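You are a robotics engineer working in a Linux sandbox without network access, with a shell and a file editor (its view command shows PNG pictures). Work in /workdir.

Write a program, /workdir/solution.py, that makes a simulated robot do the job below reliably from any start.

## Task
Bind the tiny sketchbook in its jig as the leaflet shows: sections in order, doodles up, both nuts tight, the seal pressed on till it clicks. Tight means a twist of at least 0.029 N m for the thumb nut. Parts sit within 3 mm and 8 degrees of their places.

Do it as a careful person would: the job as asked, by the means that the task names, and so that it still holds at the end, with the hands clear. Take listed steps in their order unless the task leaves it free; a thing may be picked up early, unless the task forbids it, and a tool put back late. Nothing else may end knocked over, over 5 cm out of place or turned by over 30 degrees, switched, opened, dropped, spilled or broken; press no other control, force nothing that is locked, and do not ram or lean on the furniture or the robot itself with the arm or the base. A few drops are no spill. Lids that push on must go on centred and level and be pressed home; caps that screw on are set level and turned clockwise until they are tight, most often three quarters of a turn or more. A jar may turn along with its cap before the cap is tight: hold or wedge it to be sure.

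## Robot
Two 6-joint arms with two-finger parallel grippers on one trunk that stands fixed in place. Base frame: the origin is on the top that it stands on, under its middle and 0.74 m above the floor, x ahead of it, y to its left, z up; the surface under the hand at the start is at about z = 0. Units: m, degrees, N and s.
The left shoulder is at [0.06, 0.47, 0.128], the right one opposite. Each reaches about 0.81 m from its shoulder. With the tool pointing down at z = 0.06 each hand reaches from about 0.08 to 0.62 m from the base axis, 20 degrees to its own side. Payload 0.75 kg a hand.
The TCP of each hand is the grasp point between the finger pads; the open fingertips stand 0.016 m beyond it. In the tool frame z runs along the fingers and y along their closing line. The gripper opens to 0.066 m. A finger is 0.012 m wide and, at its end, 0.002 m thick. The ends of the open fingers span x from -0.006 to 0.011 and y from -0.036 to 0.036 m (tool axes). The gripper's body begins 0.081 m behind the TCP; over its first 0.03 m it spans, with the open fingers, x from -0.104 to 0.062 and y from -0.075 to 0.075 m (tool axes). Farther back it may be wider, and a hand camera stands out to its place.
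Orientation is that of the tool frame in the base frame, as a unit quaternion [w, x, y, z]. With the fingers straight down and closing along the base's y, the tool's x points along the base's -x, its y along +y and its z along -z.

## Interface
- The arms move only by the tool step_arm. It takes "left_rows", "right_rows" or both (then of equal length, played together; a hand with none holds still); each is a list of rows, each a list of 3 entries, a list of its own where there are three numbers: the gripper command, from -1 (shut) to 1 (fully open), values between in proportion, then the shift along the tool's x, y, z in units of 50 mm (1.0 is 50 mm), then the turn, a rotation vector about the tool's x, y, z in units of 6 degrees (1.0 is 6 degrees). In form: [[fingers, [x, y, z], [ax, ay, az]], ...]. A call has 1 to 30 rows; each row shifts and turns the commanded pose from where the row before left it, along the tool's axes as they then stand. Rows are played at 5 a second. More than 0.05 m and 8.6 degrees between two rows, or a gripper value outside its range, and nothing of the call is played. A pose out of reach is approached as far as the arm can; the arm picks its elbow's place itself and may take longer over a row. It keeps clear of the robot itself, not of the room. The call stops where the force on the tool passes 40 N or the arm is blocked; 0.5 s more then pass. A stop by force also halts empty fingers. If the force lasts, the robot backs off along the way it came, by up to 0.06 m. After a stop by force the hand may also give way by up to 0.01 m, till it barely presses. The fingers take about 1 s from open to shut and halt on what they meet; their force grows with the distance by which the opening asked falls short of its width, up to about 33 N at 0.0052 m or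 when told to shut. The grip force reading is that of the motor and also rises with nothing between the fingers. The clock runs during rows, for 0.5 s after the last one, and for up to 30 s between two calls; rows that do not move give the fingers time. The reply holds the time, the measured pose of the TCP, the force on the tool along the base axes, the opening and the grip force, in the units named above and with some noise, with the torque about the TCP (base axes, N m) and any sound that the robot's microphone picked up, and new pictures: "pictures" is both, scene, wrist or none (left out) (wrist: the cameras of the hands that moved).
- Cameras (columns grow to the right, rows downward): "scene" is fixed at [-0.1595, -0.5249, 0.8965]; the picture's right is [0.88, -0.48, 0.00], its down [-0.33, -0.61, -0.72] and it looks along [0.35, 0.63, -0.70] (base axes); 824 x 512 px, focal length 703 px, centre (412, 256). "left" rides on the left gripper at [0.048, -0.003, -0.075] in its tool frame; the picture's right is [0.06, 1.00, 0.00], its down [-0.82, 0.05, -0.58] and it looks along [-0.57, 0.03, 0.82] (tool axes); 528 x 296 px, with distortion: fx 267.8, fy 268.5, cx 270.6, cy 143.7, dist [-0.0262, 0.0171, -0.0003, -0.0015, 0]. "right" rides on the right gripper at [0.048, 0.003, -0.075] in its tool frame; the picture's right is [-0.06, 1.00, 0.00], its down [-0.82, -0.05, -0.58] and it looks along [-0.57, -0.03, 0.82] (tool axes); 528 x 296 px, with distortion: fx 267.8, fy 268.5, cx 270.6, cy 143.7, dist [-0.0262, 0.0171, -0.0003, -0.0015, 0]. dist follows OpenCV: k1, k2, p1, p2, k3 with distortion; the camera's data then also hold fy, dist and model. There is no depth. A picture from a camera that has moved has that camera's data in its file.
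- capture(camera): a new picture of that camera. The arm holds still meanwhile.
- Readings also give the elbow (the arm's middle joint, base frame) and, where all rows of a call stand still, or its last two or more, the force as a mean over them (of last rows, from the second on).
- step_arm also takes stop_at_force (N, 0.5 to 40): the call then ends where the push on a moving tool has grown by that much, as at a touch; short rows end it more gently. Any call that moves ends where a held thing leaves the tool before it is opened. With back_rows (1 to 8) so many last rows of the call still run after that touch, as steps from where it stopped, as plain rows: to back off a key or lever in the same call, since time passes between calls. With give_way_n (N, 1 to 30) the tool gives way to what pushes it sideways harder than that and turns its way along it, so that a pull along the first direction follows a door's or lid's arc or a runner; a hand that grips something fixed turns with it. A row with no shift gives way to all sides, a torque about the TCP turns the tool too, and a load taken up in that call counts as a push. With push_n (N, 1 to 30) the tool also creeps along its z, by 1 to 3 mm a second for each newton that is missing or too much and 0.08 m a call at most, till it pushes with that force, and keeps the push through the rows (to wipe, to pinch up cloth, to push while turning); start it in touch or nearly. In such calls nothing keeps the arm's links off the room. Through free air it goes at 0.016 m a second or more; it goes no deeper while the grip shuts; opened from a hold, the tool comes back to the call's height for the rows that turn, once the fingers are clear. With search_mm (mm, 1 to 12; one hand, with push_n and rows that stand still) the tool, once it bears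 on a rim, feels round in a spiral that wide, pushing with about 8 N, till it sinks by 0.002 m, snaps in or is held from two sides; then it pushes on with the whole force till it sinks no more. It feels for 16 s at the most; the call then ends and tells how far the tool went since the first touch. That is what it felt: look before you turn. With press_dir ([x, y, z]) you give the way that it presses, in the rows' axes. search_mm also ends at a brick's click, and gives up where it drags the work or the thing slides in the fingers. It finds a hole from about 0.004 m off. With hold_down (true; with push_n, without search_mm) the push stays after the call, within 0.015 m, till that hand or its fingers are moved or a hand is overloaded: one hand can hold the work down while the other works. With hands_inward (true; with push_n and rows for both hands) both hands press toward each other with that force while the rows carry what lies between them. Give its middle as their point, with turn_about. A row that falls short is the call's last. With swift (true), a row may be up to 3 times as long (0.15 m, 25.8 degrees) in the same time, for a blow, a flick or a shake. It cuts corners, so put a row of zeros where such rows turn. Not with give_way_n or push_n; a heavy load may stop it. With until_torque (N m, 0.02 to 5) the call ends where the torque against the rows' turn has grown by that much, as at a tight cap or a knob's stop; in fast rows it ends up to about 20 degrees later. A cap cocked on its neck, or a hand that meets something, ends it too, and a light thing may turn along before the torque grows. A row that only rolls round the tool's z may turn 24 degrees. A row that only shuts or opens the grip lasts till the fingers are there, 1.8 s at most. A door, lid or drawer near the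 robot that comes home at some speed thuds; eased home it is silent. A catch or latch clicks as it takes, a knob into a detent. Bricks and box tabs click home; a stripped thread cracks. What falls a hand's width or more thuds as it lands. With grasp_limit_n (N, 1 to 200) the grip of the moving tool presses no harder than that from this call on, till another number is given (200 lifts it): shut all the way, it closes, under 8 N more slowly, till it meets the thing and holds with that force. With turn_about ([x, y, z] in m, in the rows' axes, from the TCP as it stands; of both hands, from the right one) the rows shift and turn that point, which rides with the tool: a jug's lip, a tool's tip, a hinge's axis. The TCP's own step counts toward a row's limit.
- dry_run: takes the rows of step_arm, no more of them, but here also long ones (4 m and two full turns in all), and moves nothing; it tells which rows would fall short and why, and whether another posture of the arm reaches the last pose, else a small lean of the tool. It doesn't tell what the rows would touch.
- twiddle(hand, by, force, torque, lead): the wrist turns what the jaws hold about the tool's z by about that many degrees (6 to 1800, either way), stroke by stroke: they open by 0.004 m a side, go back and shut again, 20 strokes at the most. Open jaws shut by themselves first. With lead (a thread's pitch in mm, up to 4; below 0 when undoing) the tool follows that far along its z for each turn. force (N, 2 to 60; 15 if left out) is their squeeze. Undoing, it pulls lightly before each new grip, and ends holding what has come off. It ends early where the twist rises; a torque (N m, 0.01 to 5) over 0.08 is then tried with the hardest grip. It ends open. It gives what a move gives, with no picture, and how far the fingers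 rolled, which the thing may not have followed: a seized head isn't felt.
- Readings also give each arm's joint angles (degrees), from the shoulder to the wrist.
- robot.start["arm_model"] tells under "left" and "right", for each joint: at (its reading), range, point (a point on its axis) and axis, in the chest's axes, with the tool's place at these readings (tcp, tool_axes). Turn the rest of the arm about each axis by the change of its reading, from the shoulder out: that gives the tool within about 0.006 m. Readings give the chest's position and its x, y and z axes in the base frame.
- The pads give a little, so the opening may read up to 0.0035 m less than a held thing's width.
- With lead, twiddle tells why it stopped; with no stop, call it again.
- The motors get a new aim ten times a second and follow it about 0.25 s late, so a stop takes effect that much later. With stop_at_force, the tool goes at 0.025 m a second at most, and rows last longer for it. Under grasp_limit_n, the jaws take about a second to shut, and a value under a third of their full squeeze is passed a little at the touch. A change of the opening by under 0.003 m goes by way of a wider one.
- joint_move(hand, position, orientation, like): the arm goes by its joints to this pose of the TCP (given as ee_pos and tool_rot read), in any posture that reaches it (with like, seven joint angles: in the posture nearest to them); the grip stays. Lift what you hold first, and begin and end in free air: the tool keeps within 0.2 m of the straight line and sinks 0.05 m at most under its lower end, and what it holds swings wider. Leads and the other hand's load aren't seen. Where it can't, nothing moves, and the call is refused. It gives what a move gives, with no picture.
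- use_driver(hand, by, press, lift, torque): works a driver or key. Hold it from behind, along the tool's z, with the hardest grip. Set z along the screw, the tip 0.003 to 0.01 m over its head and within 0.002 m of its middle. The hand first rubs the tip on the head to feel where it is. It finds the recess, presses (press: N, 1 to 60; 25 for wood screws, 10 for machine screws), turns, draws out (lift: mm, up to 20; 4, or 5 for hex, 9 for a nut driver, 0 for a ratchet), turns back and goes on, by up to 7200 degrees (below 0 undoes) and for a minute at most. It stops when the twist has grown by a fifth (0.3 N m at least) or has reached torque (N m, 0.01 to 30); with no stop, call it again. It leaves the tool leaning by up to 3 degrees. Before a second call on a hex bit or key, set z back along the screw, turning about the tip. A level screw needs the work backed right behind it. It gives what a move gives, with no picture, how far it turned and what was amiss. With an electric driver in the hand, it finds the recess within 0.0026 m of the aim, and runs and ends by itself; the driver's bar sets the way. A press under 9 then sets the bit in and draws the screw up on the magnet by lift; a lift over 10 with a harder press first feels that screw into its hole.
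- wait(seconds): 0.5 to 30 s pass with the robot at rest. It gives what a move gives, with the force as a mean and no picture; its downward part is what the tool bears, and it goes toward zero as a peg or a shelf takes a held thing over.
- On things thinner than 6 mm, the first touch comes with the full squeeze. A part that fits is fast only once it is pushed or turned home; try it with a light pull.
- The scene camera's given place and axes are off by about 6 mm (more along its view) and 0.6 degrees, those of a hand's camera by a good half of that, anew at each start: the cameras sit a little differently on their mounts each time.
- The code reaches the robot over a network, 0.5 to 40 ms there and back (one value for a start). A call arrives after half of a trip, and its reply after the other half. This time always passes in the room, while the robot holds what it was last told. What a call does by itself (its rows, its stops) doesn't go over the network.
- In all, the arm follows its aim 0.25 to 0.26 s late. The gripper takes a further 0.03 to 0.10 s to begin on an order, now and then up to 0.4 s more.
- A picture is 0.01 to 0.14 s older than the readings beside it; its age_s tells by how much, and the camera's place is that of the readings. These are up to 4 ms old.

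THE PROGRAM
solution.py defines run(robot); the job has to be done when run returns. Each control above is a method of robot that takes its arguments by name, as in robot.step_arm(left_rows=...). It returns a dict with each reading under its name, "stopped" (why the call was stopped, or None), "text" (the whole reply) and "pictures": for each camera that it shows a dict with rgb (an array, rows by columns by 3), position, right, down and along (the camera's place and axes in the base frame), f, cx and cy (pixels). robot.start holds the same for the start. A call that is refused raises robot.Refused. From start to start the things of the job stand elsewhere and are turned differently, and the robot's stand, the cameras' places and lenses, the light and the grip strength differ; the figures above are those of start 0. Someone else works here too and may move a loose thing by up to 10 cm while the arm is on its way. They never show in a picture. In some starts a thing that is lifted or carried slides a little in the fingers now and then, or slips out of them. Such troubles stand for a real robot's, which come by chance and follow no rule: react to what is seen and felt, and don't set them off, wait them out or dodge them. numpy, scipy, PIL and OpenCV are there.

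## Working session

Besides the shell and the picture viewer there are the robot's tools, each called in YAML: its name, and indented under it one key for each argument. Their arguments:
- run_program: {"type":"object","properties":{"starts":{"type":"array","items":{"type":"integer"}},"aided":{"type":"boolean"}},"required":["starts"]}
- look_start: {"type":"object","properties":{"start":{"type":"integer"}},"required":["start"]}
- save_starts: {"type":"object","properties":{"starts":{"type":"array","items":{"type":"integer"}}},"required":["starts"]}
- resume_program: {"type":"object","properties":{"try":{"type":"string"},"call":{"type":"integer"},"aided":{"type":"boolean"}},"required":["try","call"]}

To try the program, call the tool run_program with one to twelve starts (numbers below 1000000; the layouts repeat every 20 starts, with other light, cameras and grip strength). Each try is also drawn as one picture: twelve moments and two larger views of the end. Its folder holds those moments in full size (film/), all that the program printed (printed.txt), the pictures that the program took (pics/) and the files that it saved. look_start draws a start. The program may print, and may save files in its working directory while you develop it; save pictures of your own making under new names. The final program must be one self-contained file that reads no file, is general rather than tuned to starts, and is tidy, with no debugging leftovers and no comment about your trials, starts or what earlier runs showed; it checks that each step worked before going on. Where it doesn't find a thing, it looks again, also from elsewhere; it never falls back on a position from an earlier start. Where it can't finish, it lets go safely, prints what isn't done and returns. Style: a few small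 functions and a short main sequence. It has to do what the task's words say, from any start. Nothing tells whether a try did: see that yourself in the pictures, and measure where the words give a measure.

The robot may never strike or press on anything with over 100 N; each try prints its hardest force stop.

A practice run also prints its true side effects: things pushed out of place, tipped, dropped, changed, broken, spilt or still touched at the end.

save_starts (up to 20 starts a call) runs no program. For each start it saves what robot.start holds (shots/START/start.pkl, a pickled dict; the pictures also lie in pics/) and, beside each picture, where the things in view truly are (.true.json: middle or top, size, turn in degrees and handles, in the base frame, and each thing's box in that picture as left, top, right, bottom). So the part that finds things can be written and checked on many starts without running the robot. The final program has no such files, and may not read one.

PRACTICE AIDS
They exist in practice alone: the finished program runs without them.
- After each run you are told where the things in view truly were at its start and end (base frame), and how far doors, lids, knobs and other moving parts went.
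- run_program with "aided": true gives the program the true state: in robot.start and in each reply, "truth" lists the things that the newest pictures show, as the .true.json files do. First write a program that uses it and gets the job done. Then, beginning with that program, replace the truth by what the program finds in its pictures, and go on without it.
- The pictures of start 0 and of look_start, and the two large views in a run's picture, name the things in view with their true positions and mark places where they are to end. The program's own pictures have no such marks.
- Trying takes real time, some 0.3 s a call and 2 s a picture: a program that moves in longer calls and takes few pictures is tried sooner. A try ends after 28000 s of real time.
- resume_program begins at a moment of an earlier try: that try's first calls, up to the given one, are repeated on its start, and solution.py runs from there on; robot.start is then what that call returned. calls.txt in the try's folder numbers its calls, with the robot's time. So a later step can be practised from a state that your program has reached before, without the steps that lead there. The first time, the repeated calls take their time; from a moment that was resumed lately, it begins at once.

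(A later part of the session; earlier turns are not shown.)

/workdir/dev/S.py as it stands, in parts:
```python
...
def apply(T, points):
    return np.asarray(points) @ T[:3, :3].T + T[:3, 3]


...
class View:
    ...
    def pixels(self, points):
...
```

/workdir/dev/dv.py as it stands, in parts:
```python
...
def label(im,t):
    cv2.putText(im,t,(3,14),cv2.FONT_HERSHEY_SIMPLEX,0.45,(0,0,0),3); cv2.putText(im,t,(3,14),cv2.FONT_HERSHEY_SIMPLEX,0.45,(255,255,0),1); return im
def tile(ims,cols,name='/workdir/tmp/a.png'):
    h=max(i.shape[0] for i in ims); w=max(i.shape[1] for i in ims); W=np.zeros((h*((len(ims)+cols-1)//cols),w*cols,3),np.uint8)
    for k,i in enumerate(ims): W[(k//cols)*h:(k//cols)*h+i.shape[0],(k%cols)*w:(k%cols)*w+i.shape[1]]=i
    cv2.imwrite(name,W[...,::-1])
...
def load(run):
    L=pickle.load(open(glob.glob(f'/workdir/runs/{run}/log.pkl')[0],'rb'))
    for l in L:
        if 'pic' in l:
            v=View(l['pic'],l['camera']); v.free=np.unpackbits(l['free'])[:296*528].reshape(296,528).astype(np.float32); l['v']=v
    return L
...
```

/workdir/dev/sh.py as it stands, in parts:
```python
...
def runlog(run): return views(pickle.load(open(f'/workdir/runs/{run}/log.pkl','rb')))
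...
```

```bash
cd /workdir/dev; cat src/b_shapes.py src/c_view.py src/e_calib.py; cat dbg.py x2.py x5.py
```

```text
# ---------------------------------------------------------------- shapes
# Edges are rows of a point and a direction; seen from outside, the thing lies to the left of that direction.

def line(a, b, count):
    a, b = np.array(a, float), np.array(b, float)
    along = (np.arange(count)[:, None] + 0.5) / count
    return np.c_[a + (b - a) * along, np.tile((b - a) / np.linalg.norm(b - a), (count, 1))]


def circle(x, y, z, radius, count, hole=False):
    angle = 2 * np.pi * np.arange(count) / count
    c, s, sign = np.cos(angle), np.sin(angle), -1 if hole else 1
    return np.c_[x + radius * c, y + radius * s, z + 0 * c, -sign * s, sign * c, 0 * c]


def rectangle(width, depth, z, pitch, y=0, corner=1 * MM):
    w, d = width / 2, depth / 2
    sides = [((corner - w, -d), (w - corner, -d)), ((w, corner - d), (w, d - corner)),
             ((w - corner, d), (corner - w, d)), ((-w, d - corner), (-w, corner - d))]
    return np.vstack([line((a[0], a[1] + y, z), (b[0], b[1] + y, z), max(2, int(np.hypot(*np.subtract(b, a)) / pitch)))
                      for a, b in sides])


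def finger_edges(width):
    """The outlines of both fingers in the hand's frame: inner edge, tip, outer edge."""
    edges = []
    for side in (1, -1):
        corners = [[side * (width / 2 + 2.76 * MM), -11 * MM, 30 * MM], [side * width / 2, -0.9 * MM, 0],
                   [side * width / 2, 9.1 * MM, 0], [side * (width / 2 + 2 * MM), 9.1 * MM, 0],
                   [side * (width / 2 + 14.8 * MM), 15.3 * MM, 30 * MM]]
        for i, count in ((0, 14), (1, 8), (3, 14)):
            edges.append(line(corners[i], corners[i + 1], count) * [1, 1, 1, -side, -side, -side])
    return np.vstack(edges)


JIG_TOP, JIG_BED = 22 * MM, 36 * MM
BAR_Y = 42.4 * MM
JIG_EDGES = np.vstack([rectangle(50.7 * MM, 6.2 * MM, JIG_TOP + 0.6 * MM, 2 * MM, BAR_Y),
                       rectangle(110 * MM, 140.2 * MM, JIG_TOP, 5 * MM, corner=5 * MM),
                       rectangle(44.9 * MM, 39.1 * MM, JIG_BED - 1.5 * MM, 2.5 * MM, corner=3 * MM)])


# ---------------------------------------------------------------- pictures

def spread(side, height, tilt, yaw):
    """How far a pose may be off, in mm and degrees."""
    return np.array([side * MM, side * MM, height * MM, tilt * DEG, tilt * DEG, yaw * DEG])


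def chroma(rgb):
    """Red over green, blue over green, and brightness, all as logarithms."""
    r, g, b = np.moveaxis(np.log(np.maximum(rgb, 0) + 3), -1, 0)
    return np.stack([r - g, b - g, (r + g + b) / 3], -1)


class View:
    """A picture of a hand's camera, and where that camera was."""

    def __init__(self, picture, camera, table=0):
        self.rgb, self.camera = picture["rgb"].astype(np.float32), camera
        self.focal = np.array([picture["f"], picture.get("fy", picture["f"])])
        self.centre = np.array([picture["cx"], picture["cy"]]) - 0.5
        self.distortion = np.array(picture.get("dist", np.zeros(5)))
        self.tints = (chroma(cv2.GaussianBlur(self.rgb, (0, 0), 0.7)) - table).astype(np.float32)
        self.free = np.ones(self.rgb.shape[:2], np.float32)

    def pixels(self, points):
        P = apply(inverse(self.camera), points)
        x, y = np.moveaxis(np.clip(P[..., :2] / np.maximum(P[..., 2:], 1e-3), -2, 2), -1, 0)
        k1, k2, p1, p2, k3 = self.distortion
        r = x * x + y * y
        gain = 1 + r * (k1 + r * (k2 + r * k3))
        bent = [x * gain + 2 * p1 * x * y + p2 * (r + 2 * x * x), y * gain + p1 * (r + 2 * y * y) + 2 * p2 * x * y]
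        return np.stack(bent, -1) * self.focal + self.centre

    def on_plane(self, pixels, height):
        """Where the rays of these pixels meet a level plane."""
        flat = ((np.asarray(pixels, float) - self.centre) / self.focal).reshape(-1, 1, 2)
        flat = cv2.undistortPoints(flat, np.eye(3), self.distortion).reshape(-1, 2)
        rays, eye = np.c_[flat, np.ones(len(flat))] @ self.camera[:3, :3].T, self.camera[:3, 3]
        return eye + rays * (height - eye[2]) / np.minimum(rays[:, 2:], -0.05)

    @staticmethod
    def sample(image, pixels):
        return cv2.remap(image, pixels.astype(np.float32), None, cv2.INTER_CUBIC)

    def hide(self, pixels):
        """Marks the convex hull of these pixels as not to be looked at."""
        hidden = np.zeros(self.free.shape, np.uint8)
        cv2.fillConvexPoly(hidden, cv2.convexHull(pixels.round().astype(np.int32)), 1)
        self.free[cv2.dilate(hidden, np.ones((7, 7))) > 0] = 0

    def seen(self, pixels):
        inside = np.all((pixels > 3) & (pixels < np.array(self.free.shape[::-1]) - 4), axis=-1)
        return inside & (self.sample(self.free, pixels[None])[0] > 0.5)

    def tints_at(self, T, points):
        return self.sample(self.tints, self.pixels(apply(T, points))[None])[0]

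    def search(self, T, edges, reach, mask=None):
        """Looks across each edge for the nearest strong step: of colour, or out of the mask if one is given."""
        points = apply(T, edges[:, :3])
        at = self.pixels(points)
        along = self.pixels(points + 0.1 * MM * edges[:, 3:] @ T[:3, :3].T) - at
        along /= np.linalg.norm(along, axis=1, keepdims=True) + 1e-9
        out = along[:, ::-1] * [-1, 1]
        offsets = np.arange(-reach - 1, reach + 1.1, 0.5)
        grid = at[:, None] + offsets[:, None] * out[:, None]
        profile = sum(self.sample(self.rgb if mask is None else mask, grid + k * along[:, None]) for k in (-1, 0, 1))
        step = (profile[:, :-2] - profile[:, 2:]) / 3
        step = np.linalg.norm(step, axis=2) if mask is None else 50 * step
        best = np.argmax((step * np.exp(-0.5 * (offsets[1:-1] / reach) ** 2))[:, 1:-1], axis=1) + 1
        a, b, c = (step[np.arange(len(best)), best + k] for k in (-1, 0, 1))
        offset = offsets[best + 1] + 0.5 * np.clip(0.5 * (a - c) / np.minimum(a - 2 * b + c, -1e-6), -1, 1)
        least = 2 if mask is not None else 2 + 0.012 * np.linalg.norm(profile.mean(1), axis=1) / 3
        return at + offset[:, None] * out, out, (b > least) & (b >= np.maximum(a, c)) & self.seen(at)

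    def fit(self, edges, T, doubt, reaches, mask=None, prior=None):
        """Moves a pose till its edges lie on those in the picture. Gives it and a score from 0 to 1."""
        prior = T if prior is None else prior
        for reach in reaches:
            found, out, ok = self.search(T, edges, reach, mask)
            for _ in range(4):
                inside = inverse(self.camera) @ T
                P = apply(inside, edges[:, :3])
                miss = np.sum((self.pixels(apply(T, edges[:, :3])) - found) * out, axis=1)
                slope = np.c_[out, -np.sum(out * P[:, :2], axis=1) / P[:, 2]] * self.focal[0] / P[:, 2:] @ inside[:3, :3]
                J = np.c_[slope, np.cross(edges[:, :3], slope)]
                weight = ok / (1 + (4 * miss / reach) ** 2) / (0.5 * reach) ** 2
                pull = J.T @ (weight * miss) + vector(inverse(prior) @ T) / doubt ** 2
                T = T @ nudge(-np.linalg.solve(J.T * weight @ J + np.diag(doubt ** -2), pull))
        hits, seen = (np.array([part.mean() for part in np.array_split(flags, 8)])
                      for flags in (ok & (np.abs(miss) < 0.8), self.seen(found)))
        return T, np.exp(np.mean(np.log((hits + 0.05 + 0.1 * (1 - seen)) / (seen + 0.05 + 0.3 * (1 - seen)))))


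# ---------------------------------------------------------------- calibration on the jig

def gaze(arm, eye, target):
    """The pose of the hand that puts its camera at eye, with target just beyond the fingertips in the picture."""
    way = np.subtract(target, eye)
    pitch = np.arctan2(np.hypot(*way[:2]), -way[2]) - 28 * DEG
    return upright(eye, np.arctan2(way[1], way[0]) + np.pi / 2) @ pose(turn=(-pitch, 0, 0)) @ pose(-arm.mount[:3, 3])


def blobs(view, mask, height):
    """The patches of a mask as rectangles on a level plane: middle, yaw of the long side, length, width."""
    for contour in cv2.findContours(mask.astype(np.uint8), cv2.RETR_EXTERNAL, cv2.CHAIN_APPROX_NONE)[0]:
        if len(contour) >= 12:
            middle, size, angle = cv2.minAreaRect((view.on_plane(contour[:, 0], height)[:, :2] / MM).astype(np.float32))
            yield np.array(middle) * MM, (angle + 90 * (size[1] > size[0])) * DEG, max(size) * MM, min(size) * MM


def sight_jig(view, expected=None):
    """The jig's pose, looked for about the expected one or else from its red bar, or None."""
    if expected is None:
        r, g, b = np.moveaxis(cv2.GaussianBlur(view.rgb, (0, 0), 0.6) + 4, 2, 0)
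        bars = blobs(view, (r > 1.7 * g) & (b > 0.58 * g) & (r > 1.7 * b), JIG_TOP)
        guesses = [upright((*middle, 0), yaw + way) @ shift(y=-BAR_Y) for middle, yaw, length, width in bars
                   for way in (0, np.pi) if 35 * MM < length < 70 * MM and width < 12 * MM]
    else:
        guesses = [expected @ shift(x * MM, y * MM) for x in range(-27, 28, 9) for y in range(-27, 28, 9)]
    fits = [view.fit(JIG_EDGES, T, spread(10, 10, 3, 4), (8, 6, 4, 3, 2, 1.5)) for T in guesses]
    return max(fits + [(None, 0.6)], key=lambda fit: fit[1])[0]


def calibrate(arms, sightings, jig):
    """Fits the joints' offsets and the cameras' mounts to sightings of the jig. Gives the jig's pose."""
    doubt = np.r_[np.tile(np.r_[[1.5 * DEG] * 6, spread(0.3, 0.3, 0.3, 0.3)], 2), 0.1, 0.1, 0.1]
    placed = lambda x: upright((jig[0, 3] + x[24], jig[1, 3] + x[25], 0), yaw_of(jig) + x[26])

    def misses(x):
        errors, own = [x / doubt], dict(zip(arms, x[:24].reshape(2, 2, 6)))
        for arm, angles, seen in sightings:
            T = inverse(placed(x)) @ arm.forward(angles + own[arm][0])[0] @ nudge(own[arm][1]) @ arm.mount @ seen
            errors.append(vector(T) / spread(0.4, 0.5, 0.2, 0.15) * (0.18 / np.linalg.norm(seen[:3, 3])) ** 2)
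        return np.concatenate(errors)

    x = least_squares(misses, np.zeros(27), x_scale=doubt, max_nfev=4).x
    x = least_squares(misses, x, x_scale=doubt, loss="soft_l1", f_scale=2, max_nfev=8).x
    for arm, (offsets, mount) in zip(arms, x[:24].reshape(2, 2, 6)):
        arm.offsets, arm.mount = offsets, nudge(mount) @ arm.mount
    return placed(x)



import pickle,time
np.set_printoptions(precision=3,suppress=True,linewidth=170)
LOG=[]; TXT=open('log.txt','w'); TAG=['']
def fmt(T):
    if T is None: return 'None'
    x=vector(T); return f'{np.round(x[:3]*1e3,1)} {np.round(x[3:]/DEG,1)}'
def say(*a): print(*a,file=TXT,flush=True)
def save(): pickle.dump(LOG,open('log.pkl','wb'))
def _wrap(cls,name,after):
    f=getattr(cls,name) if cls else globals()[name]
    def g(*a,**k):
        r=f(*a,**k); after(r,*a,**k); return r
    setattr(cls,name,g) if cls else globals().__setitem__(name,g)
def _look(v,arm):
    import inspect
    st=inspect.stack(0); tag='/'.join(s.function for s in st[2:7] if s.function not in('g','<listcomp>','look_from'))
    part=next((s.frame.f_locals['part'].name for s in st[2:9] if isinstance(s.frame.f_locals.get('part'),Part)),'')
    v.n=len(LOG); say(f'#{v.n} look {arm.side} {tag} {part} t={arm.reply["time"]:.0f}')
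    LOG.append(dict(tag=tag,part=part,side=arm.side,pic=arm.reply['pictures'][arm.side],camera=v.camera,free=np.packbits(v.free>0),white=arm.table,hand=arm.hand,angles=arm.angles,width=arm.width,truth=arm.reply.get('truth'),time=arm.reply['time'],fits=[]))
_wrap(Arm,'look',_look)
CALLS=[0]
_read=Arm.read
def _r(arm,reply):
    _read(arm,reply)
    if reply is not arm.robot.start:
        CALLS[0]+=1
        if reply['stopped'] or any('out of reach' in k for k in reply): say('  STOP',arm.side,reply['stopped'],fmt(arm.hand),[(k,reply[k]) for k in reply if 'out of' in k])
        if 'heard' in reply: say('  SOUND',reply['heard'])
Arm.read=_r
_init=Trouble.__init__
Trouble.__init__=lambda s,*a:(say('TROUBLE',*a),_init(s,*a))[1]
_wrap(Arm,'move',lambda r,arm,*g,**k: say(f'  c{CALLS[0]} move {arm.side[0]} to {fmt(g[-1])} err {fmt(inverse(g[-1])@arm.hand)} F {np.array(arm.reply[arm.side+"_wrist_force"])} w {arm.width*1e3:.1f}'))
_wrap(Arm,'settle',lambda r,arm,g,*a,**k: say(f'  c{CALLS[0]} settle err {fmt(inverse(g)@arm.hand)}'))
_wrap(None,'check',lambda r,b,*a: say('  book',fmt(b.book)))
_wrap(Arm,'fingers',lambda r,arm,o,**k: say(f'  c{CALLS[0]} fingers {o*1e3:.0f} -> {arm.width*1e3:.1f} grip {arm.reply[arm.side+"_grip_force"]} z {arm.hand[2,3]*1e3:.1f}'))
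def _note(v,part,T,sc,kind):
    if hasattr(v,'n'):
        LOG[v.n]['fits'].append((part.name,T,sc))
        if 'scan' not in LOG[v.n]['tag']: say(f'  {kind} {part.name} {fmt(T)} score {sc:.2f}')
_wrap(None,'spot',lambda r,part,v,*a: r and _note(v,part,*r[0],'spot'))
def _bf(r,v,part,*a):
    import inspect
    if inspect.stack(0)[2].function!='spot': _note(v,part,*r,'fit')
_wrap(None,'best_fit',_bf)
_wrap(Bench,'pick',lambda r,b,arm,*a: say('  held',fmt(arm.held)))
_wrap(None,'measure',lambda r,b,*a,**k: say('  in hand',fmt(b.left.held)))
_wrap(Bench,'sight',lambda r,b,arm,part,*a: part.round and say('  sighted',fmt(r)))
def run(robot):
    try: go(robot)
    except Exception as e:
        import traceback; say(traceback.format_exc()); print('END',repr(e))
    finally: save()
def dump(name,b,**kw):
    A=lambda x:{a:v for a,v in x.__dict__.items() if a not in('robot','reply','play')}
    pickle.dump(dict(left=A(b.left),right=A(b.right),bench={k:v for k,v in b.__dict__.items() if k not in('left','right','areas')},calls=CALLS[0],time=max(b.left.reply['time'],b.right.reply['time']),**kw),open(name+'.pkl','wb')); say('STATE',name,max(b.left.reply['time'],b.right.reply['time']))
def restore(robot,S):
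    b=Bench.__new__(Bench); b.left,b.right=Arm.__new__(Arm),Arm.__new__(Arm)
    for a,k in((b.left,'left'),(b.right,'right')): a.__dict__.update(S[k]); a.robot=robot; a.read(robot.start)
    b.__dict__.update(S['bench']); b.areas=[]; return b
SET=[]
_settle=Arm.settle
def _s(self,goal,point=(0,0,0),*a,**k):
    p=self.play; rec=[]
    def play(c,**kw):
        b=self.angles; r=p(c,**kw); rec.append(np.r_[c[1]-self.slack(b),c[0]-self.slack(b),self.angles-b,self.sag.ravel()]/DEG); return r
    self.play=play
    try: return _settle(self,goal,point,*a,**k)
    finally: del self.play; SET.append(np.array(rec)); pickle.dump(SET,open('settle.pkl','wb'))
Arm.settle=_s

def tell(r,arm=None):
    t=[l for l in r['text'].split('\n') if not l.startswith(('right_','chest','left_elbow','left_joint','left_tool','left_ee'))]
    say('   REPLY',' | '.join(t), fmt(arm.hand) if arm else '')
def go(robot):
    b=Bench(robot); L=b.left; b.calibrate(); say('jig',fmt(b.jig),L.offsets/DEG,b.right.offsets/DEG)
    install(b,BACK,lay_cover); dump('cover',b)
    for part in PAGES+[FRONT,STRIP]: install(b,part,thread); dump(part.name.split()[0],b)
    b.fetch(NUT); b.travel(L,b.book@shift(POST_X,POST_Y,POST_TOP+10*MM)@inverse(L.held)); measure(b,NUT); dump('nut',b)
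def truth(L,name='nut'):
    return [(np.round(np.array(t['centre'])*1e3).astype(int).tolist(),int(t['yaw']),t['tilt'],t['foot_top_z']) for t in L.reply.get('truth',[]) if name in t['name'] and t['centre'][2]>0.04]
_wrap(Arm,'roll',lambda r,L,angle,*a,**k: angle>0 and say('R',round(angle/DEG),fmt(L.hand),'lag6 %.2f'%((L.aim-L.angles)[5]/DEG),'Mz',L.reply['left_wrist_torque'][2],'w',L.width,'t',L.reply['time']))
def go(robot):
    b=restore(robot,STATE); L=b.left
    for a in (b.left,b.right): a.sag=np.array([[0, -0.75, -0.4, 0, 0, -0.1], [0, -0.37, 0, 0, 0, 0]]) * DEG; a.nudges=np.tile(1.4*FRICTION,(2,1)); a.resync()
    L.span=L.width
    b.book=upright((0.3114,0.2031,JIG_BED),1.6*DEG); b.level=18.2*MM
    post=b.book@shift(POST_X,POST_Y,POST_TOP)
    def pic(n='nut'):
        v=L.look(); say('T',truth(L,n),truth(L,'back')[:1]); return v
    L.held=shift(0,0.6*MM,0)
    enter(b,NUT,post,4*MM)
    lean=lambda: L.slack(L.angles)+1.2*np.eye(6)[1]*FRICTION*-np.sign(L.forward(L.angles)[1][2,1])
    L.roll(120*DEG,15*DEG,lean()); pic()
    def regrip(back,force):
        L.play([L.slack(L.angles)]); L.fingers(20*MM)
        if not L.synced: L.resync()
        if L.hand[2,3]<55.5*MM: L.settle(upright((post[0,3],post[1,3],57.3*MM),yaw_of(L.hand)),within=0.6*MM)
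        if L.hand[2,3]<55.3*MM: raise Lost('low')
        if back: L.roll(-back,23*DEG,L.slack(L.angles))
        L.settle(upright((post[0,3],post[1,3],57.3*MM),yaw_of(L.hand)),within=0.6*MM)
        L.fingers(0,grasp_limit_n=force)
    for k in range(9):
        regrip(L.angles[5]+165*DEG,15)
        stop=L.roll(330*DEG,(23 if k<5 else 12)*DEG,lean(),until_torque=0.03)
        if stop or k>4: pic()
        if stop and k>4: break
    for force,tq in ((15,0.03),(15,0.05),(20,0.07),(33,0.1),(33,0.15)):
        regrip(40*DEG,force); L.roll(30*DEG,3*DEG,lean(),until_torque=tq); say('T',force,tq); pic()
    L.play([L.slack(L.angles)]); b.let_go(L); b.taken.append(post); dump('tight',b)
    v=inspect(b); say('T',truth(L,'front'))
    b.fetch(SEAL); stud=upright((0.3117,0.1951,JIG_BED+19.2*MM),1.6*DEG)
    enter(b,SEAL,stud,0); pic('seal'); dump('seal',b)
    L.fingers(0,grasp_limit_n=200)
    r=L.push(10,search_mm=3); tell(L.reply,L); pic('seal')
    for f in (15,20,30):
        if not r: r=L.push(f); tell(L.reply,L); pic('seal')
    L.move(L.hand,learn=False); b.let_go(L); inspect(b); pic('seal')
```

```bash
cd /workdir/dev; cat mk.py build.py sh.py; ls /workdir/runs | tail -12
```

```text
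# mk.py RUN STATE script  -> builds a resume program
import sys,base64,subprocess
run,st,x=sys.argv[1:4]
open('/workdir/dev/_st.py','w').write("import base64\nSTATE=pickle.loads(base64.b64decode(%r))\n"%base64.b64encode(open(f'/workdir/runs/{run}/{st}.pkl','rb').read()).decode())
subprocess.run(['python','build.py','dbg.py','_st.py',x],cwd='/workdir/dev')
import sys,glob
src=''.join(open(f).read() for f in sorted(glob.glob('/workdir/dev/src/[a-z]_*.py')))
for f in sys.argv[1:]: src+='\n'+open(f).read()
open('/workdir/solution.py','w').write(src.rstrip()+'\n'); open('/workdir/dev/S.py','w').write(src)
from dv import *
import sys
ALL={p.name:p for p in PAGES+[BACK,FRONT,STRIP,NUT,SEAL]}
def runlog(run): return views(pickle.load(open(f'/workdir/runs/{run}/log.pkl','rb')))
def show(run,idx,box=(264,110,105),size=420,cols=4,gamma=0.7,fits=True):
    L=runlog(run); ims=[]
    for i in idx:
        l=L[i]; it=[overlay(l['v'],ALL[n],T) for n,T,sc in l['fits']] if fits else []
        im=draw(l['v'],it,4,box,gamma); ims.append(label(cv2.resize(im,(size,size*im.shape[0]//im.shape[1]),interpolation=cv2.INTER_AREA),f"#{i} {l['tag'][:16]} {l['part'][:6]} "+' '.join(f'{f[2]:.2f}' for f in l['fits'])))
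    return ims
if __name__=='__main__':
    kw=eval('dict('+(sys.argv[3] if len(sys.argv)>3 else '')+')'); tile(show(sys.argv[1],eval(sys.argv[2]),**kw),kw.get('cols',4))
012_start8
013_start1
013_start4
013_start8
014_start0
014_start1
015_start0
016_start0
017_start0
018_start0
019_start0
020_start0
```

```bash
cd /workdir/dev; cat dv.py; grep -n "^#" ../runs/020_start0/log.txt | tail -22; tail -30 ../runs/020_start0/log.txt | cut -c1-260; python - <<'E'
import json
t=json.load(open('/workdir/shots/0/pics/000_scene.true.json'))
for x in (t if isinstance(t,list) else t.get('things',t)):
    print({k:v for k,v in x.items() if k!='box'})
E
```

```text
from S import *
import pickle
np.set_printoptions(precision=3,suppress=True,linewidth=170)
class Fake:
    def __init__(s,st): s.start=st
def draw(v,items,sc=2,box=None,gamma=1):
    rgb=255*(v.rgb/255)**gamma*(0.6+0.4*v.free[...,None])
    im=cv2.resize(rgb.astype(np.uint8),None,fx=sc,fy=sc,interpolation=cv2.INTER_CUBIC)
    for uv,col in items:
        for u in uv:
            if np.all(np.abs(u)<2000): cv2.circle(im,tuple(np.round(((u+0.5)*sc-0.5)*8).astype(int)),8,col,-1,cv2.LINE_AA,3)
    if box is not None:
        x,y,r=box; x=int(np.clip(x,r,528-r)); y=int(np.clip(y,r,296-r)); im=im[int((y-r)*sc):int((y+r)*sc),int((x-r)*sc):int((x+r)*sc)]
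    return np.ascontiguousarray(im)
def label(im,t):
    cv2.putText(im,t,(3,14),cv2.FONT_HERSHEY_SIMPLEX,0.45,(0,0,0),3); cv2.putText(im,t,(3,14),cv2.FONT_HERSHEY_SIMPLEX,0.45,(255,255,0),1); return im
def tile(ims,cols,name='/workdir/tmp/a.png'):
    h=max(i.shape[0] for i in ims); w=max(i.shape[1] for i in ims); W=np.zeros((h*((len(ims)+cols-1)//cols),w*cols,3),np.uint8)
    for k,i in enumerate(ims): W[(k//cols)*h:(k//cols)*h+i.shape[0],(k%cols)*w:(k%cols)*w+i.shape[1]]=i
    cv2.imwrite(name,W[...,::-1])
def fmt(T):
    x=vector(T); return f'{np.round(x[:3]*1e3,1)} {np.round(x[3:]/DEG,1)}'
import glob
def load(run):
    L=pickle.load(open(glob.glob(f'/workdir/runs/{run}/log.pkl')[0],'rb'))
    for l in L:
        if 'pic' in l:
            v=View(l['pic'],l['camera']); v.free=np.unpackbits(l['free'])[:296*528].reshape(296,528).astype(np.float32); l['v']=v
    return L
RUNS=['009_start12']+[f'010_start{s}' for s in(19,21,24,25,28,34,37)]
def recal(run,verbose=False):
    L=load(run); A={h:Arm(Fake(L[0]['start']),h) for h in('left','right')}; S=[]; jig=None; sc=[]
    for l in L:
        if l['tag'] in('jig','first'):
            a=A[l['side']]; l['v'].camera=a.forward(l['angles'])[0]@a.mount; T=sight_jig(l['v'],jig)
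            if T is not None:
                S.append((a,l['angles'],inverse(l['v'].camera)@T)); jig=levelled(T) if jig is None else jig
                sc.append(round(l['v'].fit(JIG_EDGES,T,spread(1,1,1,1),(1.5,))[1],2))
            else: sc.append(None)
    m={h:a.mount for h,a in A.items()}
    jig=calibrate(list(A.values()),S,jig)
    if verbose: print(run,np.array(sc),'\n  ',fmt(jig),[(np.round(a.offsets/DEG,1),fmt(a.mount@inverse(m[h]))) for h,a in A.items()])
    for l in L:
        if 'v' in l: a=A[l['side']]; l['hand']=a.forward(l['angles']+a.offsets)[0]; l['v'].camera=l['hand']@a.mount
    return L,A,jig

def views(L):
    for l in L:
        if 'pic' in l:
            v=View(l['pic'],l['camera']); v.free=np.unpackbits(l['free'])[:296*528].reshape(296,528).astype(np.float32); l['v']=v
            v.tints=(chroma(cv2.GaussianBlur(v.rgb,(0,0),0.7))-l['white']).astype(np.float32)
    return L
def data(run):
    L,jig=pickle.load(open(f'/workdir/tmp/{run}.pkl','rb')); return views(L),jig
def overlay(v,part,T,col=(0,255,0)): return (v.pixels(apply(T,part.edges(apply(inverse(T),v.camera[:3,3]))[:,:3])),col)
84:#10 look left pic/go/run/<module>/_run_code  t=800
91:#11 look left pic/go/run/<module>/_run_code  t=811
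98:#12 look left pic/go/run/<module>/_run_code  t=821
104:#13 look left inspect/go/run/<module>  t=829
108:#14 look right scan/survey/places/locate seal t=837
110:#15 look right scan/survey/places/locate seal t=841
112:#16 look left scan/survey/places/locate seal t=846
114:#17 look left scan/survey/places/locate seal t=850
116:#18 look left scan/survey/places/locate seal t=853
118:#19 look left scan/survey/places/locate seal t=856
120:#20 look right sight/locate/fetch seal t=863
123:#21 look right sight/locate/fetch seal t=865
138:#22 look left sight/locate/fetch seal t=895
141:#23 look left sight/locate/fetch seal t=898
150:#24 look left measure/enter/go/run seal t=911
156:#25 look left pic/go/run/<module>/_run_code  t=915
161:#26 look left pic/go/run/<module>/_run_code  t=935
164:#27 look left pic/go/run/<module>/_run_code  t=938
167:#28 look left pic/go/run/<module>/_run_code  t=940
171:#29 look left pic/go/run/<module>/_run_code  t=942
177:#30 look left inspect/go/run/<module>  t=949
178:#31 look left pic/go/run/<module>/_run_code  t=950
#24 look left measure/enter/go/run seal t=911
  fit seal [312.1 195.3  64.8] [ 0.1 -0.   1.4] score 0.52
  in hand [ 0.2  1.9 -0.5] [ 0. -0.  0.]
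  c209 move l to [311.9 192.9  58.2] [-0.3 -0.3  1.6] err [-0.  -0.4 -0.4] [ 0.1  0.1 -0.2] F [-1.6  2.5 -2.8] w 11.2
  c209 settle err [-0.  -0.4 -0.4] [ 0.1  0.1 -0.2]
  c210 move l to [311.6 192.8  55.4] [0.1 0.1 1.4] err [0.1 0.1 0.1] [-0.  -0.   0.2] F [-0.6  0.9 -0.9] w 11.2
#25 look left pic/go/run/<module>/_run_code  t=915
T [([310, 192, 60], -93, 0, [0.056, 0.064])] [([310, 200, 49], -90, 0, [0.036, 0.062])]
STATE seal 915.0
  c212 fingers 0 -> 10.9 grip 33.0 z 55.6
   REPLY time: 934.0 | left_wrist_force: [-3.4, 0.6, 9.4] | left_mean force: [0.68, -2.31, 11.81] | left_wrist_torque: [-0.22, -0.15, -0.02] | left_grip_width: 0.0109 | left_grip_force: 33.0 | left joints allow a turn about the tool's z of: [130.0, -210.0] | t
#26 look left pic/go/run/<module>/_run_code  t=935
T [([312, 189, 57], -98, 28, [0.05, 0.064])] [([310, 201, 49], -90, 0, [0.036, 0.062])]
   REPLY time: 936.9 | left_wrist_force: [0.0, -3.8, 17.0] | left_mean force: [-1.49, -2.34, 18.01] | left_wrist_torque: [0.23, 0.37, 0.06] | left_grip_width: 0.0109 | left_grip_force: 33.2 | left joints allow a turn about the tool's z of: [130.0, -210.0] [313
#27 look left pic/go/run/<module>/_run_code  t=938
T [([312, 188, 57], -97, 28, [0.05, 0.063])] [([310, 201, 49], -90, 0, [0.036, 0.062])]
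   REPLY time: 939.8 | left_wrist_force: [-2.0, -1.7, 23.5] | left_mean force: [-2.39, -1.27, 23.39] | left_wrist_torque: [0.3, 0.39, 0.05] | left_grip_width: 0.0109 | left_grip_force: 33.0 | left joints allow a turn about the tool's z of: [130.0, -210.0] [314
#28 look left pic/go/run/<module>/_run_code  t=940
T [([313, 188, 57], -97, 28, [0.05, 0.063])] [([310, 201, 49], -90, 0, [0.036, 0.062])]
  STOP left stopped in row 4 (left hand): the force on the tool passed its limit at 43 N (the readings are from after the stop); the commanded pose is now the measured one [315.  188.5  51. ] [-1.8 -1.1  0.9] []
   REPLY time: 941.8 | left_wrist_force: [0.7, -1.5, 2.9] | left_mean force: [-4.07, 1.19, 31.56] | left_wrist_torque: [0.29, 0.11, -0.04] | left_grip_width: 0.0109 | left_grip_force: 33.3 | left joints allow a turn about the tool's z of: [130.0, -210.0] | sto
#29 look left pic/go/run/<module>/_run_code  t=942
T [([314, 187, 57], -97, 27, [0.05, 0.064])] [([311, 200, 49], -90, 0, [0.036, 0.062])]
  c222 move l to [315.  188.4  51.1] [-1.8 -1.1  0.9] err [0.2 0.6 0.7] [ 0.2 -0.   0.1] F [-0.3  1.  -1.7] w 10.9
  c223 fingers 23 -> 22.9 grip 0.0 z 51.9
  c224 move l to [315.1 189.   76.9] [-1.6 -1.1  1. ] err [0.1 0.2 0.3] [0.1 0.  0.1] F [ 3.9 -3.7  0.9] w 22.9
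  c225 move l to [311.2 209.1  72. ] [0.  0.  1.6] err [0.  0.4 0.2] [ 0.1  0.1 -0. ] F [ 1.1 -0.1 -1.4] w 65.8
#30 look left inspect/go/run/<module>  t=949
#31 look left pic/go/run/<module>/_run_code  t=950
T [([314, 187, 57], -98, 26, [0.05, 0.064])] [([311, 200, 49], -90, 0, [0.036, 0.062])]
{'name': 'back cover', 'centre': [0.174, 0.239, 0.013], 'size': [0.044, 0.05, 0.026], 'yaw': -176.0, 'tilt': 0, 'foot_top_z': [0.0, 0.026]}
{'name': 'page section', 'centre': [0.355, 0.429, 0.016], 'size': [0.041, 0.045, 0.002], 'yaw': -86.0, 'tilt': 0, 'foot_top_z': [0.015, 0.017]}
{'name': 'page section', 'centre': [0.247, -0.146, 0.016], 'size': [0.041, 0.045, 0.002], 'yaw': -95.0, 'tilt': 0, 'foot_top_z': [0.015, 0.017]}
{'name': 'page section', 'centre': [0.266, 0.501, 0.016], 'size': [0.041, 0.045, 0.002], 'yaw': -86.0, 'tilt': 0, 'foot_top_z': [0.015, 0.017]}
{'name': 'page section', 'centre': [0.253, -0.068, 0.016], 'size': [0.041, 0.045, 0.002], 'yaw': -95.0, 'tilt': 0, 'foot_top_z': [0.015, 0.017]}
{'name': 'page section', 'centre': [0.361, 0.351, 0.016], 'size': [0.041, 0.045, 0.002], 'yaw': -86.0, 'tilt': 0, 'foot_top_z': [0.015, 0.017]}
{'name': 'page section', 'centre': [0.277, 0.345, 0.016], 'size': [0.041, 0.045, 0.002], 'yaw': -86.0, 'tilt': 0, 'foot_top_z': [0.015, 0.017]}
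{'name': 'page section', 'centre': [0.259, 0.01, 0.016], 'size': [0.041, 0.045, 0.002], 'yaw': -95.0, 'tilt': 0, 'foot_top_z': [0.015, 0.017]}
{'name': 'front cover', 'centre': [0.343, 0.003, 0.018], 'size': [0.044, 0.05, 0.006], 'yaw': -95.0, 'tilt': 0, 'foot_top_z': [0.015, 0.021]}
{'name': 'spine strip', 'centre': [0.331, -0.152, 0.017], 'size': [0.01, 0.046, 0.003], 'yaw': -95.0, 'tilt': 0, 'foot_top_z': [0.015, 0.018]}
{'name': 'thumb nut', 'centre': [0.413, -0.021, 0.017], 'size': [0.012, 0.012, 0.009], 'yaw': -95.0, 'tilt': 0, 'foot_top_z': [0.012, 0.021]}
{'name': 'thumb nut', 'centre': [0.409, -0.08, 0.017], 'size': [0.012, 0.012, 0.009], 'yaw': -95.0, 'tilt': 0, 'foot_top_z': [0.012, 0.021]}
{'name': 'round seal', 'centre': [0.404, -0.14, 0.016], 'size': [0.012, 0.012, 0.008], 'yaw': -95.0, 'tilt': 0, 'foot_top_z': [0.012, 0.02]}
{'name': 'yellow t-shirt', 'centre': [0.311, -0.379, 0.037], 'corners': [[0.204, -0.332, 0.012], [0.24, -0.419, 0.034], [0.389, -0.464, 0.002], [0.398, -0.31, 0.012]], 'top_z': 0.114, 'own_corners': [[0.23, -0.334, 0.002], [0.398, -0.31, 0.012], [0.376, -0.364, 0.001], [0.276, -0.38, 0.001]], 'lies_open': 0.19, 'neck': [0.398, -0.439, 0.006]}
{'name': 'binding parts board', 'centre': [0.345, 0.428, 0.008], 'size': [0.25, 0.24, 0.015], 'yaw': -86.0, 'tilt': 0, 'foot_top_z': [0.0, 0.015]}
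{'name': 'binding jig', 'centre': [0.31, 0.2, 0.02], 'size': [0.14, 0.11, 0.04], 'yaw': -90.0, 'tilt': 0, 'foot_top_z': [0.0, 0.04]}
```

```bash
cd /workdir/dev; python sh.py 020_start0 "[13,23,24,25,26,30]" "size=500,cols=3,box=(264,130,125),fits=False"
```

```text
(no output)
```

View /workdir/tmp/a.png

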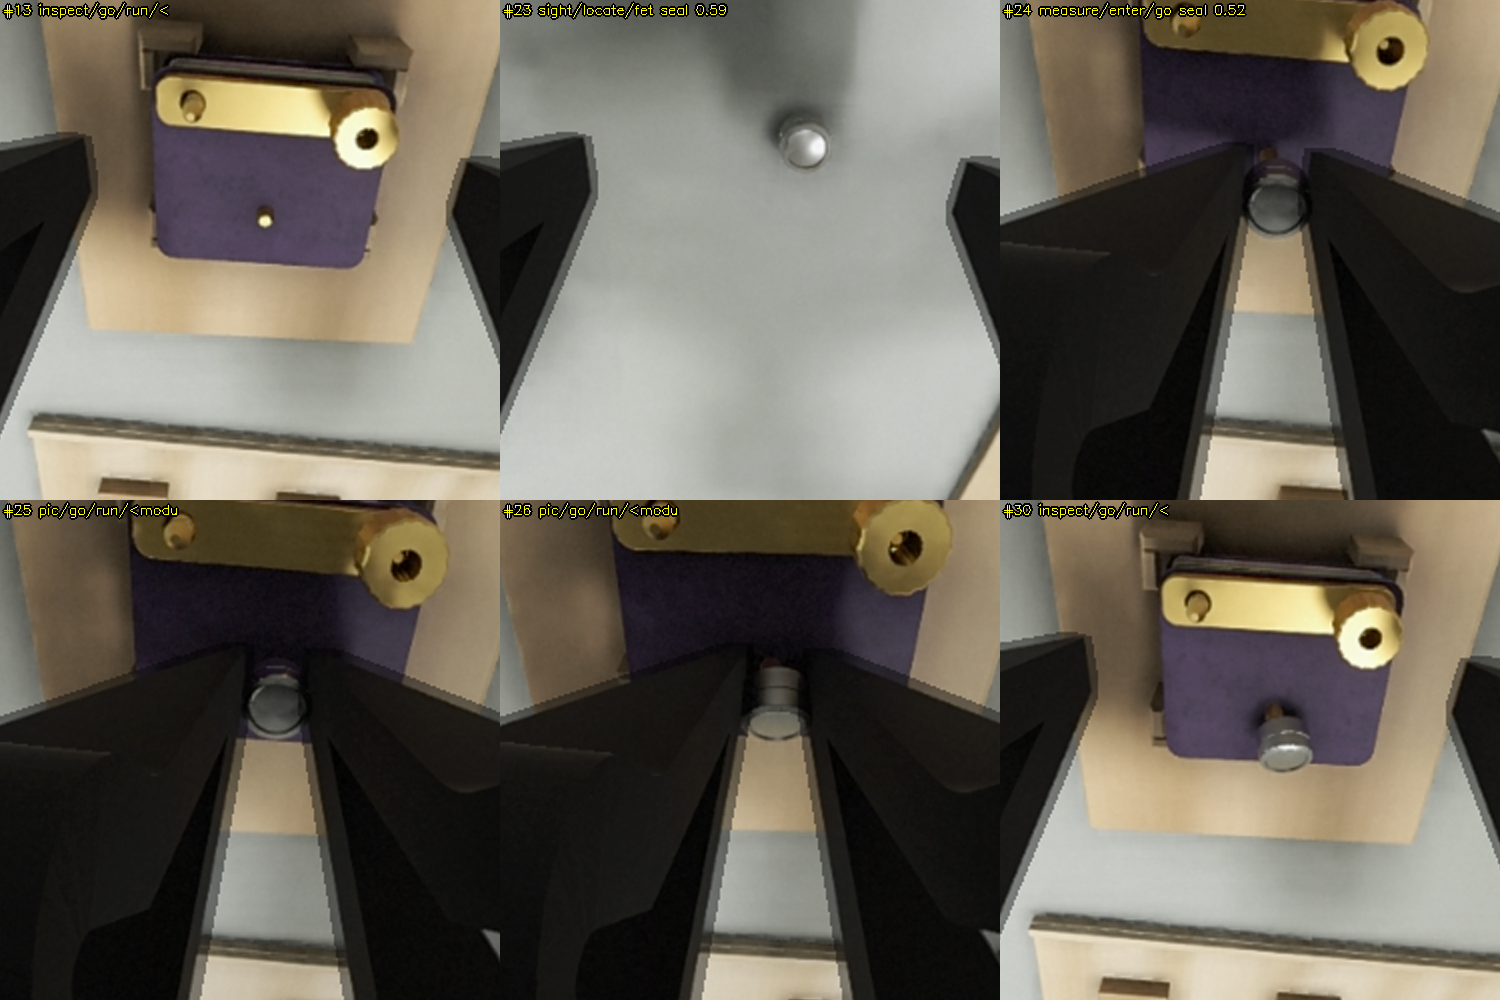

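```bash
cd /workdir/runs; for r in 016 017 018 019 020; do echo == $r; grep -E "^R |^T " ${r}_start0/log.txt | cut -c1-150 | head -32; done; cat 020_start0/calls.txt | head -3; tail -3 020_start0/calls.txt | cut -c1-200
```

```text
== 016
== 017
== 018
== 019
T [([326, 217, 65], -94, 1, [0.06, 0.069])] [([310, 201, 49], -90, 0, [0.036, 0.062])]
R 120 [326.8 219.9  58.8] [  -0.1    0.2 -118.2] lag6 -0.37 Mz 0.0 w 0.0112 t 674.7
T [([326, 217, 64], 145, 1, [0.059, 0.068])] [([310, 201, 50], -90, 1, [0.037, 0.063])]
R -331 [327.4 219.7  62.1] [   0.2   -0.5 -147.7] lag6 -0.03 Mz -0.08 w 0.0203 t 682.5
R 330 [326.7 220.   61.5] [   0.    -0.2 -117.6] lag6 -0.39 Mz -0.01 w 0.0107 t 691.3
T [([326, 217, 63], 174, 2, [0.058, 0.067])] [([310, 201, 50], -90, 2, [0.036, 0.064])]
R -330 [327.1 221.   61.5] [  -0.    -0.  -148.2] lag6 0.41 Mz -0.03 w 0.0198 t 699.8
R 330 [327.  219.8  61.1] [  -0.    -0.  -118.4] lag6 -0.02 Mz -0.04 w 0.0107 t 707.6
T [([326, 217, 62], -144, 1, [0.057, 0.067])] [([310, 201, 50], -90, 1, [0.036, 0.063])]
R -332 [326.2 220.9  60.8] [  -0.3    0.4 -148.4] lag6 0.64 Mz -0.01 w 0.0198 t 717.0
R 330 [326.6 219.7  59.8] [   0.2    0.3 -118.9] lag6 -0.53 Mz -0.06 w 0.0112 t 728.0
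T [([326, 217, 61], -111, 1, [0.057, 0.066])] [([310, 200, 49], -90, 1, [0.036, 0.063])]
R -332 [326.3 219.6  60.4] [   0.1    0.3 -148.1] lag6 0.49 Mz 0.09 w 0.02 t 735.6
R 330 [326.8 219.5  59.1] [   0.3    0.8 -118.9] lag6 -0.11 Mz -0.02 w 0.0112 t 747.1
T [([326, 217, 61], -83, 0, [0.056, 0.065])] [([310, 200, 49], -90, 0, [0.036, 0.063])]
R -332 [326.  220.6  59.9] [   0.1    1.  -148.4] lag6 0.51 Mz -0.04 w 0.0203 t 754.7
R 330 [326.7 219.7  59. ] [   0.2    0.9 -119.1] lag6 0.17 Mz -0.01 w 0.0107 t 763.7
T [([326, 217, 60], -53, 1, [0.056, 0.065])] [([310, 200, 50], -90, 1, [0.036, 0.063])]
R -332 [326.4 221.   59.1] [  -0.     1.1 -148.1] lag6 0.54 Mz 0.04 w 0.0198 t 775.9
R 330 [326.8 219.7  59. ] [   0.2    0.9 -119.3] lag6 0.17 Mz 0.0 w 0.0112 t 785.0
T [([326, 217, 59], -20, 1, [0.055, 0.064])] [([310, 200, 49], -90, 1, [0.036, 0.063])]
R -333 [327.  220.2  58.3] [  -0.3    1.  -148.5] lag6 0.87 Mz 0.01 w 0.02 t 792.5
R 330 [334.8 225.   58.9] [  1.    0.5 -67.4] lag6 0.00 Mz -0.1 w 0.0 t 800.9
T [([324, 219, 60], -120, 5, [0.055, 0.066])] [([309, 201, 51], -89, 5, [0.036, 0.067])]
== 020
R 120 [327.  219.5  58.4] [  -0.2    0.3 -118.7] lag6 -0.48 Mz 0.03 w 0.0112 t 669.4
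T [([326, 217, 63], 145, 1, [0.059, 0.068])] [([310, 201, 50], -90, 1, [0.036, 0.063])]
R 1 [327.8 219.6  58.1] [  -0.3    0.  -120. ] lag6 0.17 Mz -0.02 w 0.0203 t 672.7
R 330 [326.9 220.5  57.3] [   0.     0.5 -128. ] lag6 0.00 Mz 0.0 w 0.0112 t 675.9
T [([326, 218, 63], 137, 2, [0.058, 0.068])] [([310, 201, 50], -90, 2, [0.036, 0.063])]
R 10 [327.2 219.3  57.6] [   0.6    0.2 -128.6] lag6 0.00 Mz 0.09 w 0.0203 t 680.0
R 330 [326.2 219.1  58.7] [   1.2    0.4 -129.3] lag6 0.00 Mz 0.07 w 0.0112 t 697.1
T [([326, 216, 64], 136, 0, [0.059, 0.068])] [([310, 200, 50], -90, 0, [0.036, 0.063])]
R 10 [327.2 216.9  61.2] [   1.8    0.  -129.6] lag6 0.00 Mz 0.03 w 0.0203 t 701.2
R 330 [326.9 218.7  59.5] [   2.2    0.7 -130.2] lag6 0.00 Mz 0.0 w 0.0112 t 704.4
T [([327, 216, 64], 135, 1, [0.059, 0.068])] [([311, 199, 49], -90, 1, [0.036, 0.063])]
R 10 [326.3 216.7  61.8] [   2.7    0.4 -130.7] lag6 0.00 Mz 0.02 w 0.0203 t 708.5
R 330 [326.8 218.9  59.6] [   3.2    0.9 -131.1] lag6 0.00 Mz 0.02 w 0.0112 t 723.8
T [([326, 216, 64], 135, 1, [0.059, 0.068])] [([310, 199, 49], -90, 1, [0.036, 0.063])]
R 10 [327.  217.5  62.3] [   3.8    0.9 -131.9] lag6 0.00 Mz 0.06 w 0.0203 t 727.9
R 330 [326.9 218.3  59.9] [   4.4    1.8 -132.4] lag6 0.00 Mz 0.07 w 0.0112 t 745.2
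T [([326, 215, 65], 133, 2, [0.06, 0.07])] [([310, 199, 50], -90, 2, [0.036, 0.064])]
R 10 [326.8 215.7  62.3] [   5.2    1.6 -133.1] lag6 0.00 Mz 0.04 w 0.0203 t 749.3
R 330 [326.3 219.   58.8] [   5.5    2.8 -133.5] lag6 0.00 Mz 0.1 w 0.0114 t 766.3
T [([326, 215, 64], 133, 2, [0.059, 0.069])] [([310, 199, 50], -90, 2, [0.036, 0.063])]
R 30 [326.3 219.4  56.3] [   5.5    2.5 -123.5] lag6 -0.67 Mz 0.0 w 0.0114 t 779.5
T 15 0.03
T [([326, 216, 63], 105, 1, [0.059, 0.068])] [([310, 200, 49], -90, 1, [0.036, 0.063])]
R 30 [326.5 219.5  57.9] [  5.    0.6 -92.8] lag6 0.00 Mz -0.06 w 0.0109 t 789.1
T 15 0.05
T [([326, 217, 63], 103, 0, [0.058, 0.068])] [([310, 200, 49], -90, 0, [0.036, 0.062])]
R 30 [327.6 219.5  56.3] [  4.9   0.3 -83.3] lag6 -0.22 Mz -0.03 w 0.0104 t 799.1
T 20 0.07
T [([326, 217, 63], 73, 1, [0.058, 0.068])] [([310, 200, 49], -90, 1, [0.036, 0.063])]
R 30 [327.6 219.6  57.9] [  4.9  -0.2 -73.6] lag6 -0.45 Mz 0.03 w 0.0104 t 810.4
T 33 0.1
T [([326, 217, 63], 40, 2, [0.058, 0.068])] [([310, 200, 50], -90, 2, [0.036, 0.064])]
1 3.7 s step_arm
2 4.4 s step_arm
3 8.4 s step_arm
560 948.6 s step_arm
561 949.4 s step_arm
562 950.1 s step_arm
```

```bash
cd /workdir/dev; cat > /workdir/tmp/z.py <<'E'
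import sys; sys.path.insert(0,'/workdir/dev')
from sh import *
L=runlog('020_start0'); ims=[]
def crop(v,c,r=22,g=0.6):
    im=(255*(v.rgb/255)**g).astype(np.uint8)[c[1]-r:c[1]+r,c[0]-r:c[0]+r]
    return cv2.resize(im,(440,440),interpolation=cv2.INTER_CUBIC)
for i,c in((13,(271,113)),(24,(275,96)),(26,(277,100)),(30,(280,120)),(23,(291,78)),(22,None)):
    v=L[i]['v']
    if c is None: c=tuple(v.pixels(apply(L[i]['fits'][0][1],[(0,0,0.005)]))[0].astype(int))
    ims.append(label(crop(v,c),str(i)))
tile(ims,3)
E
python /workdir/tmp/z.py
```

```text
(no output)
```

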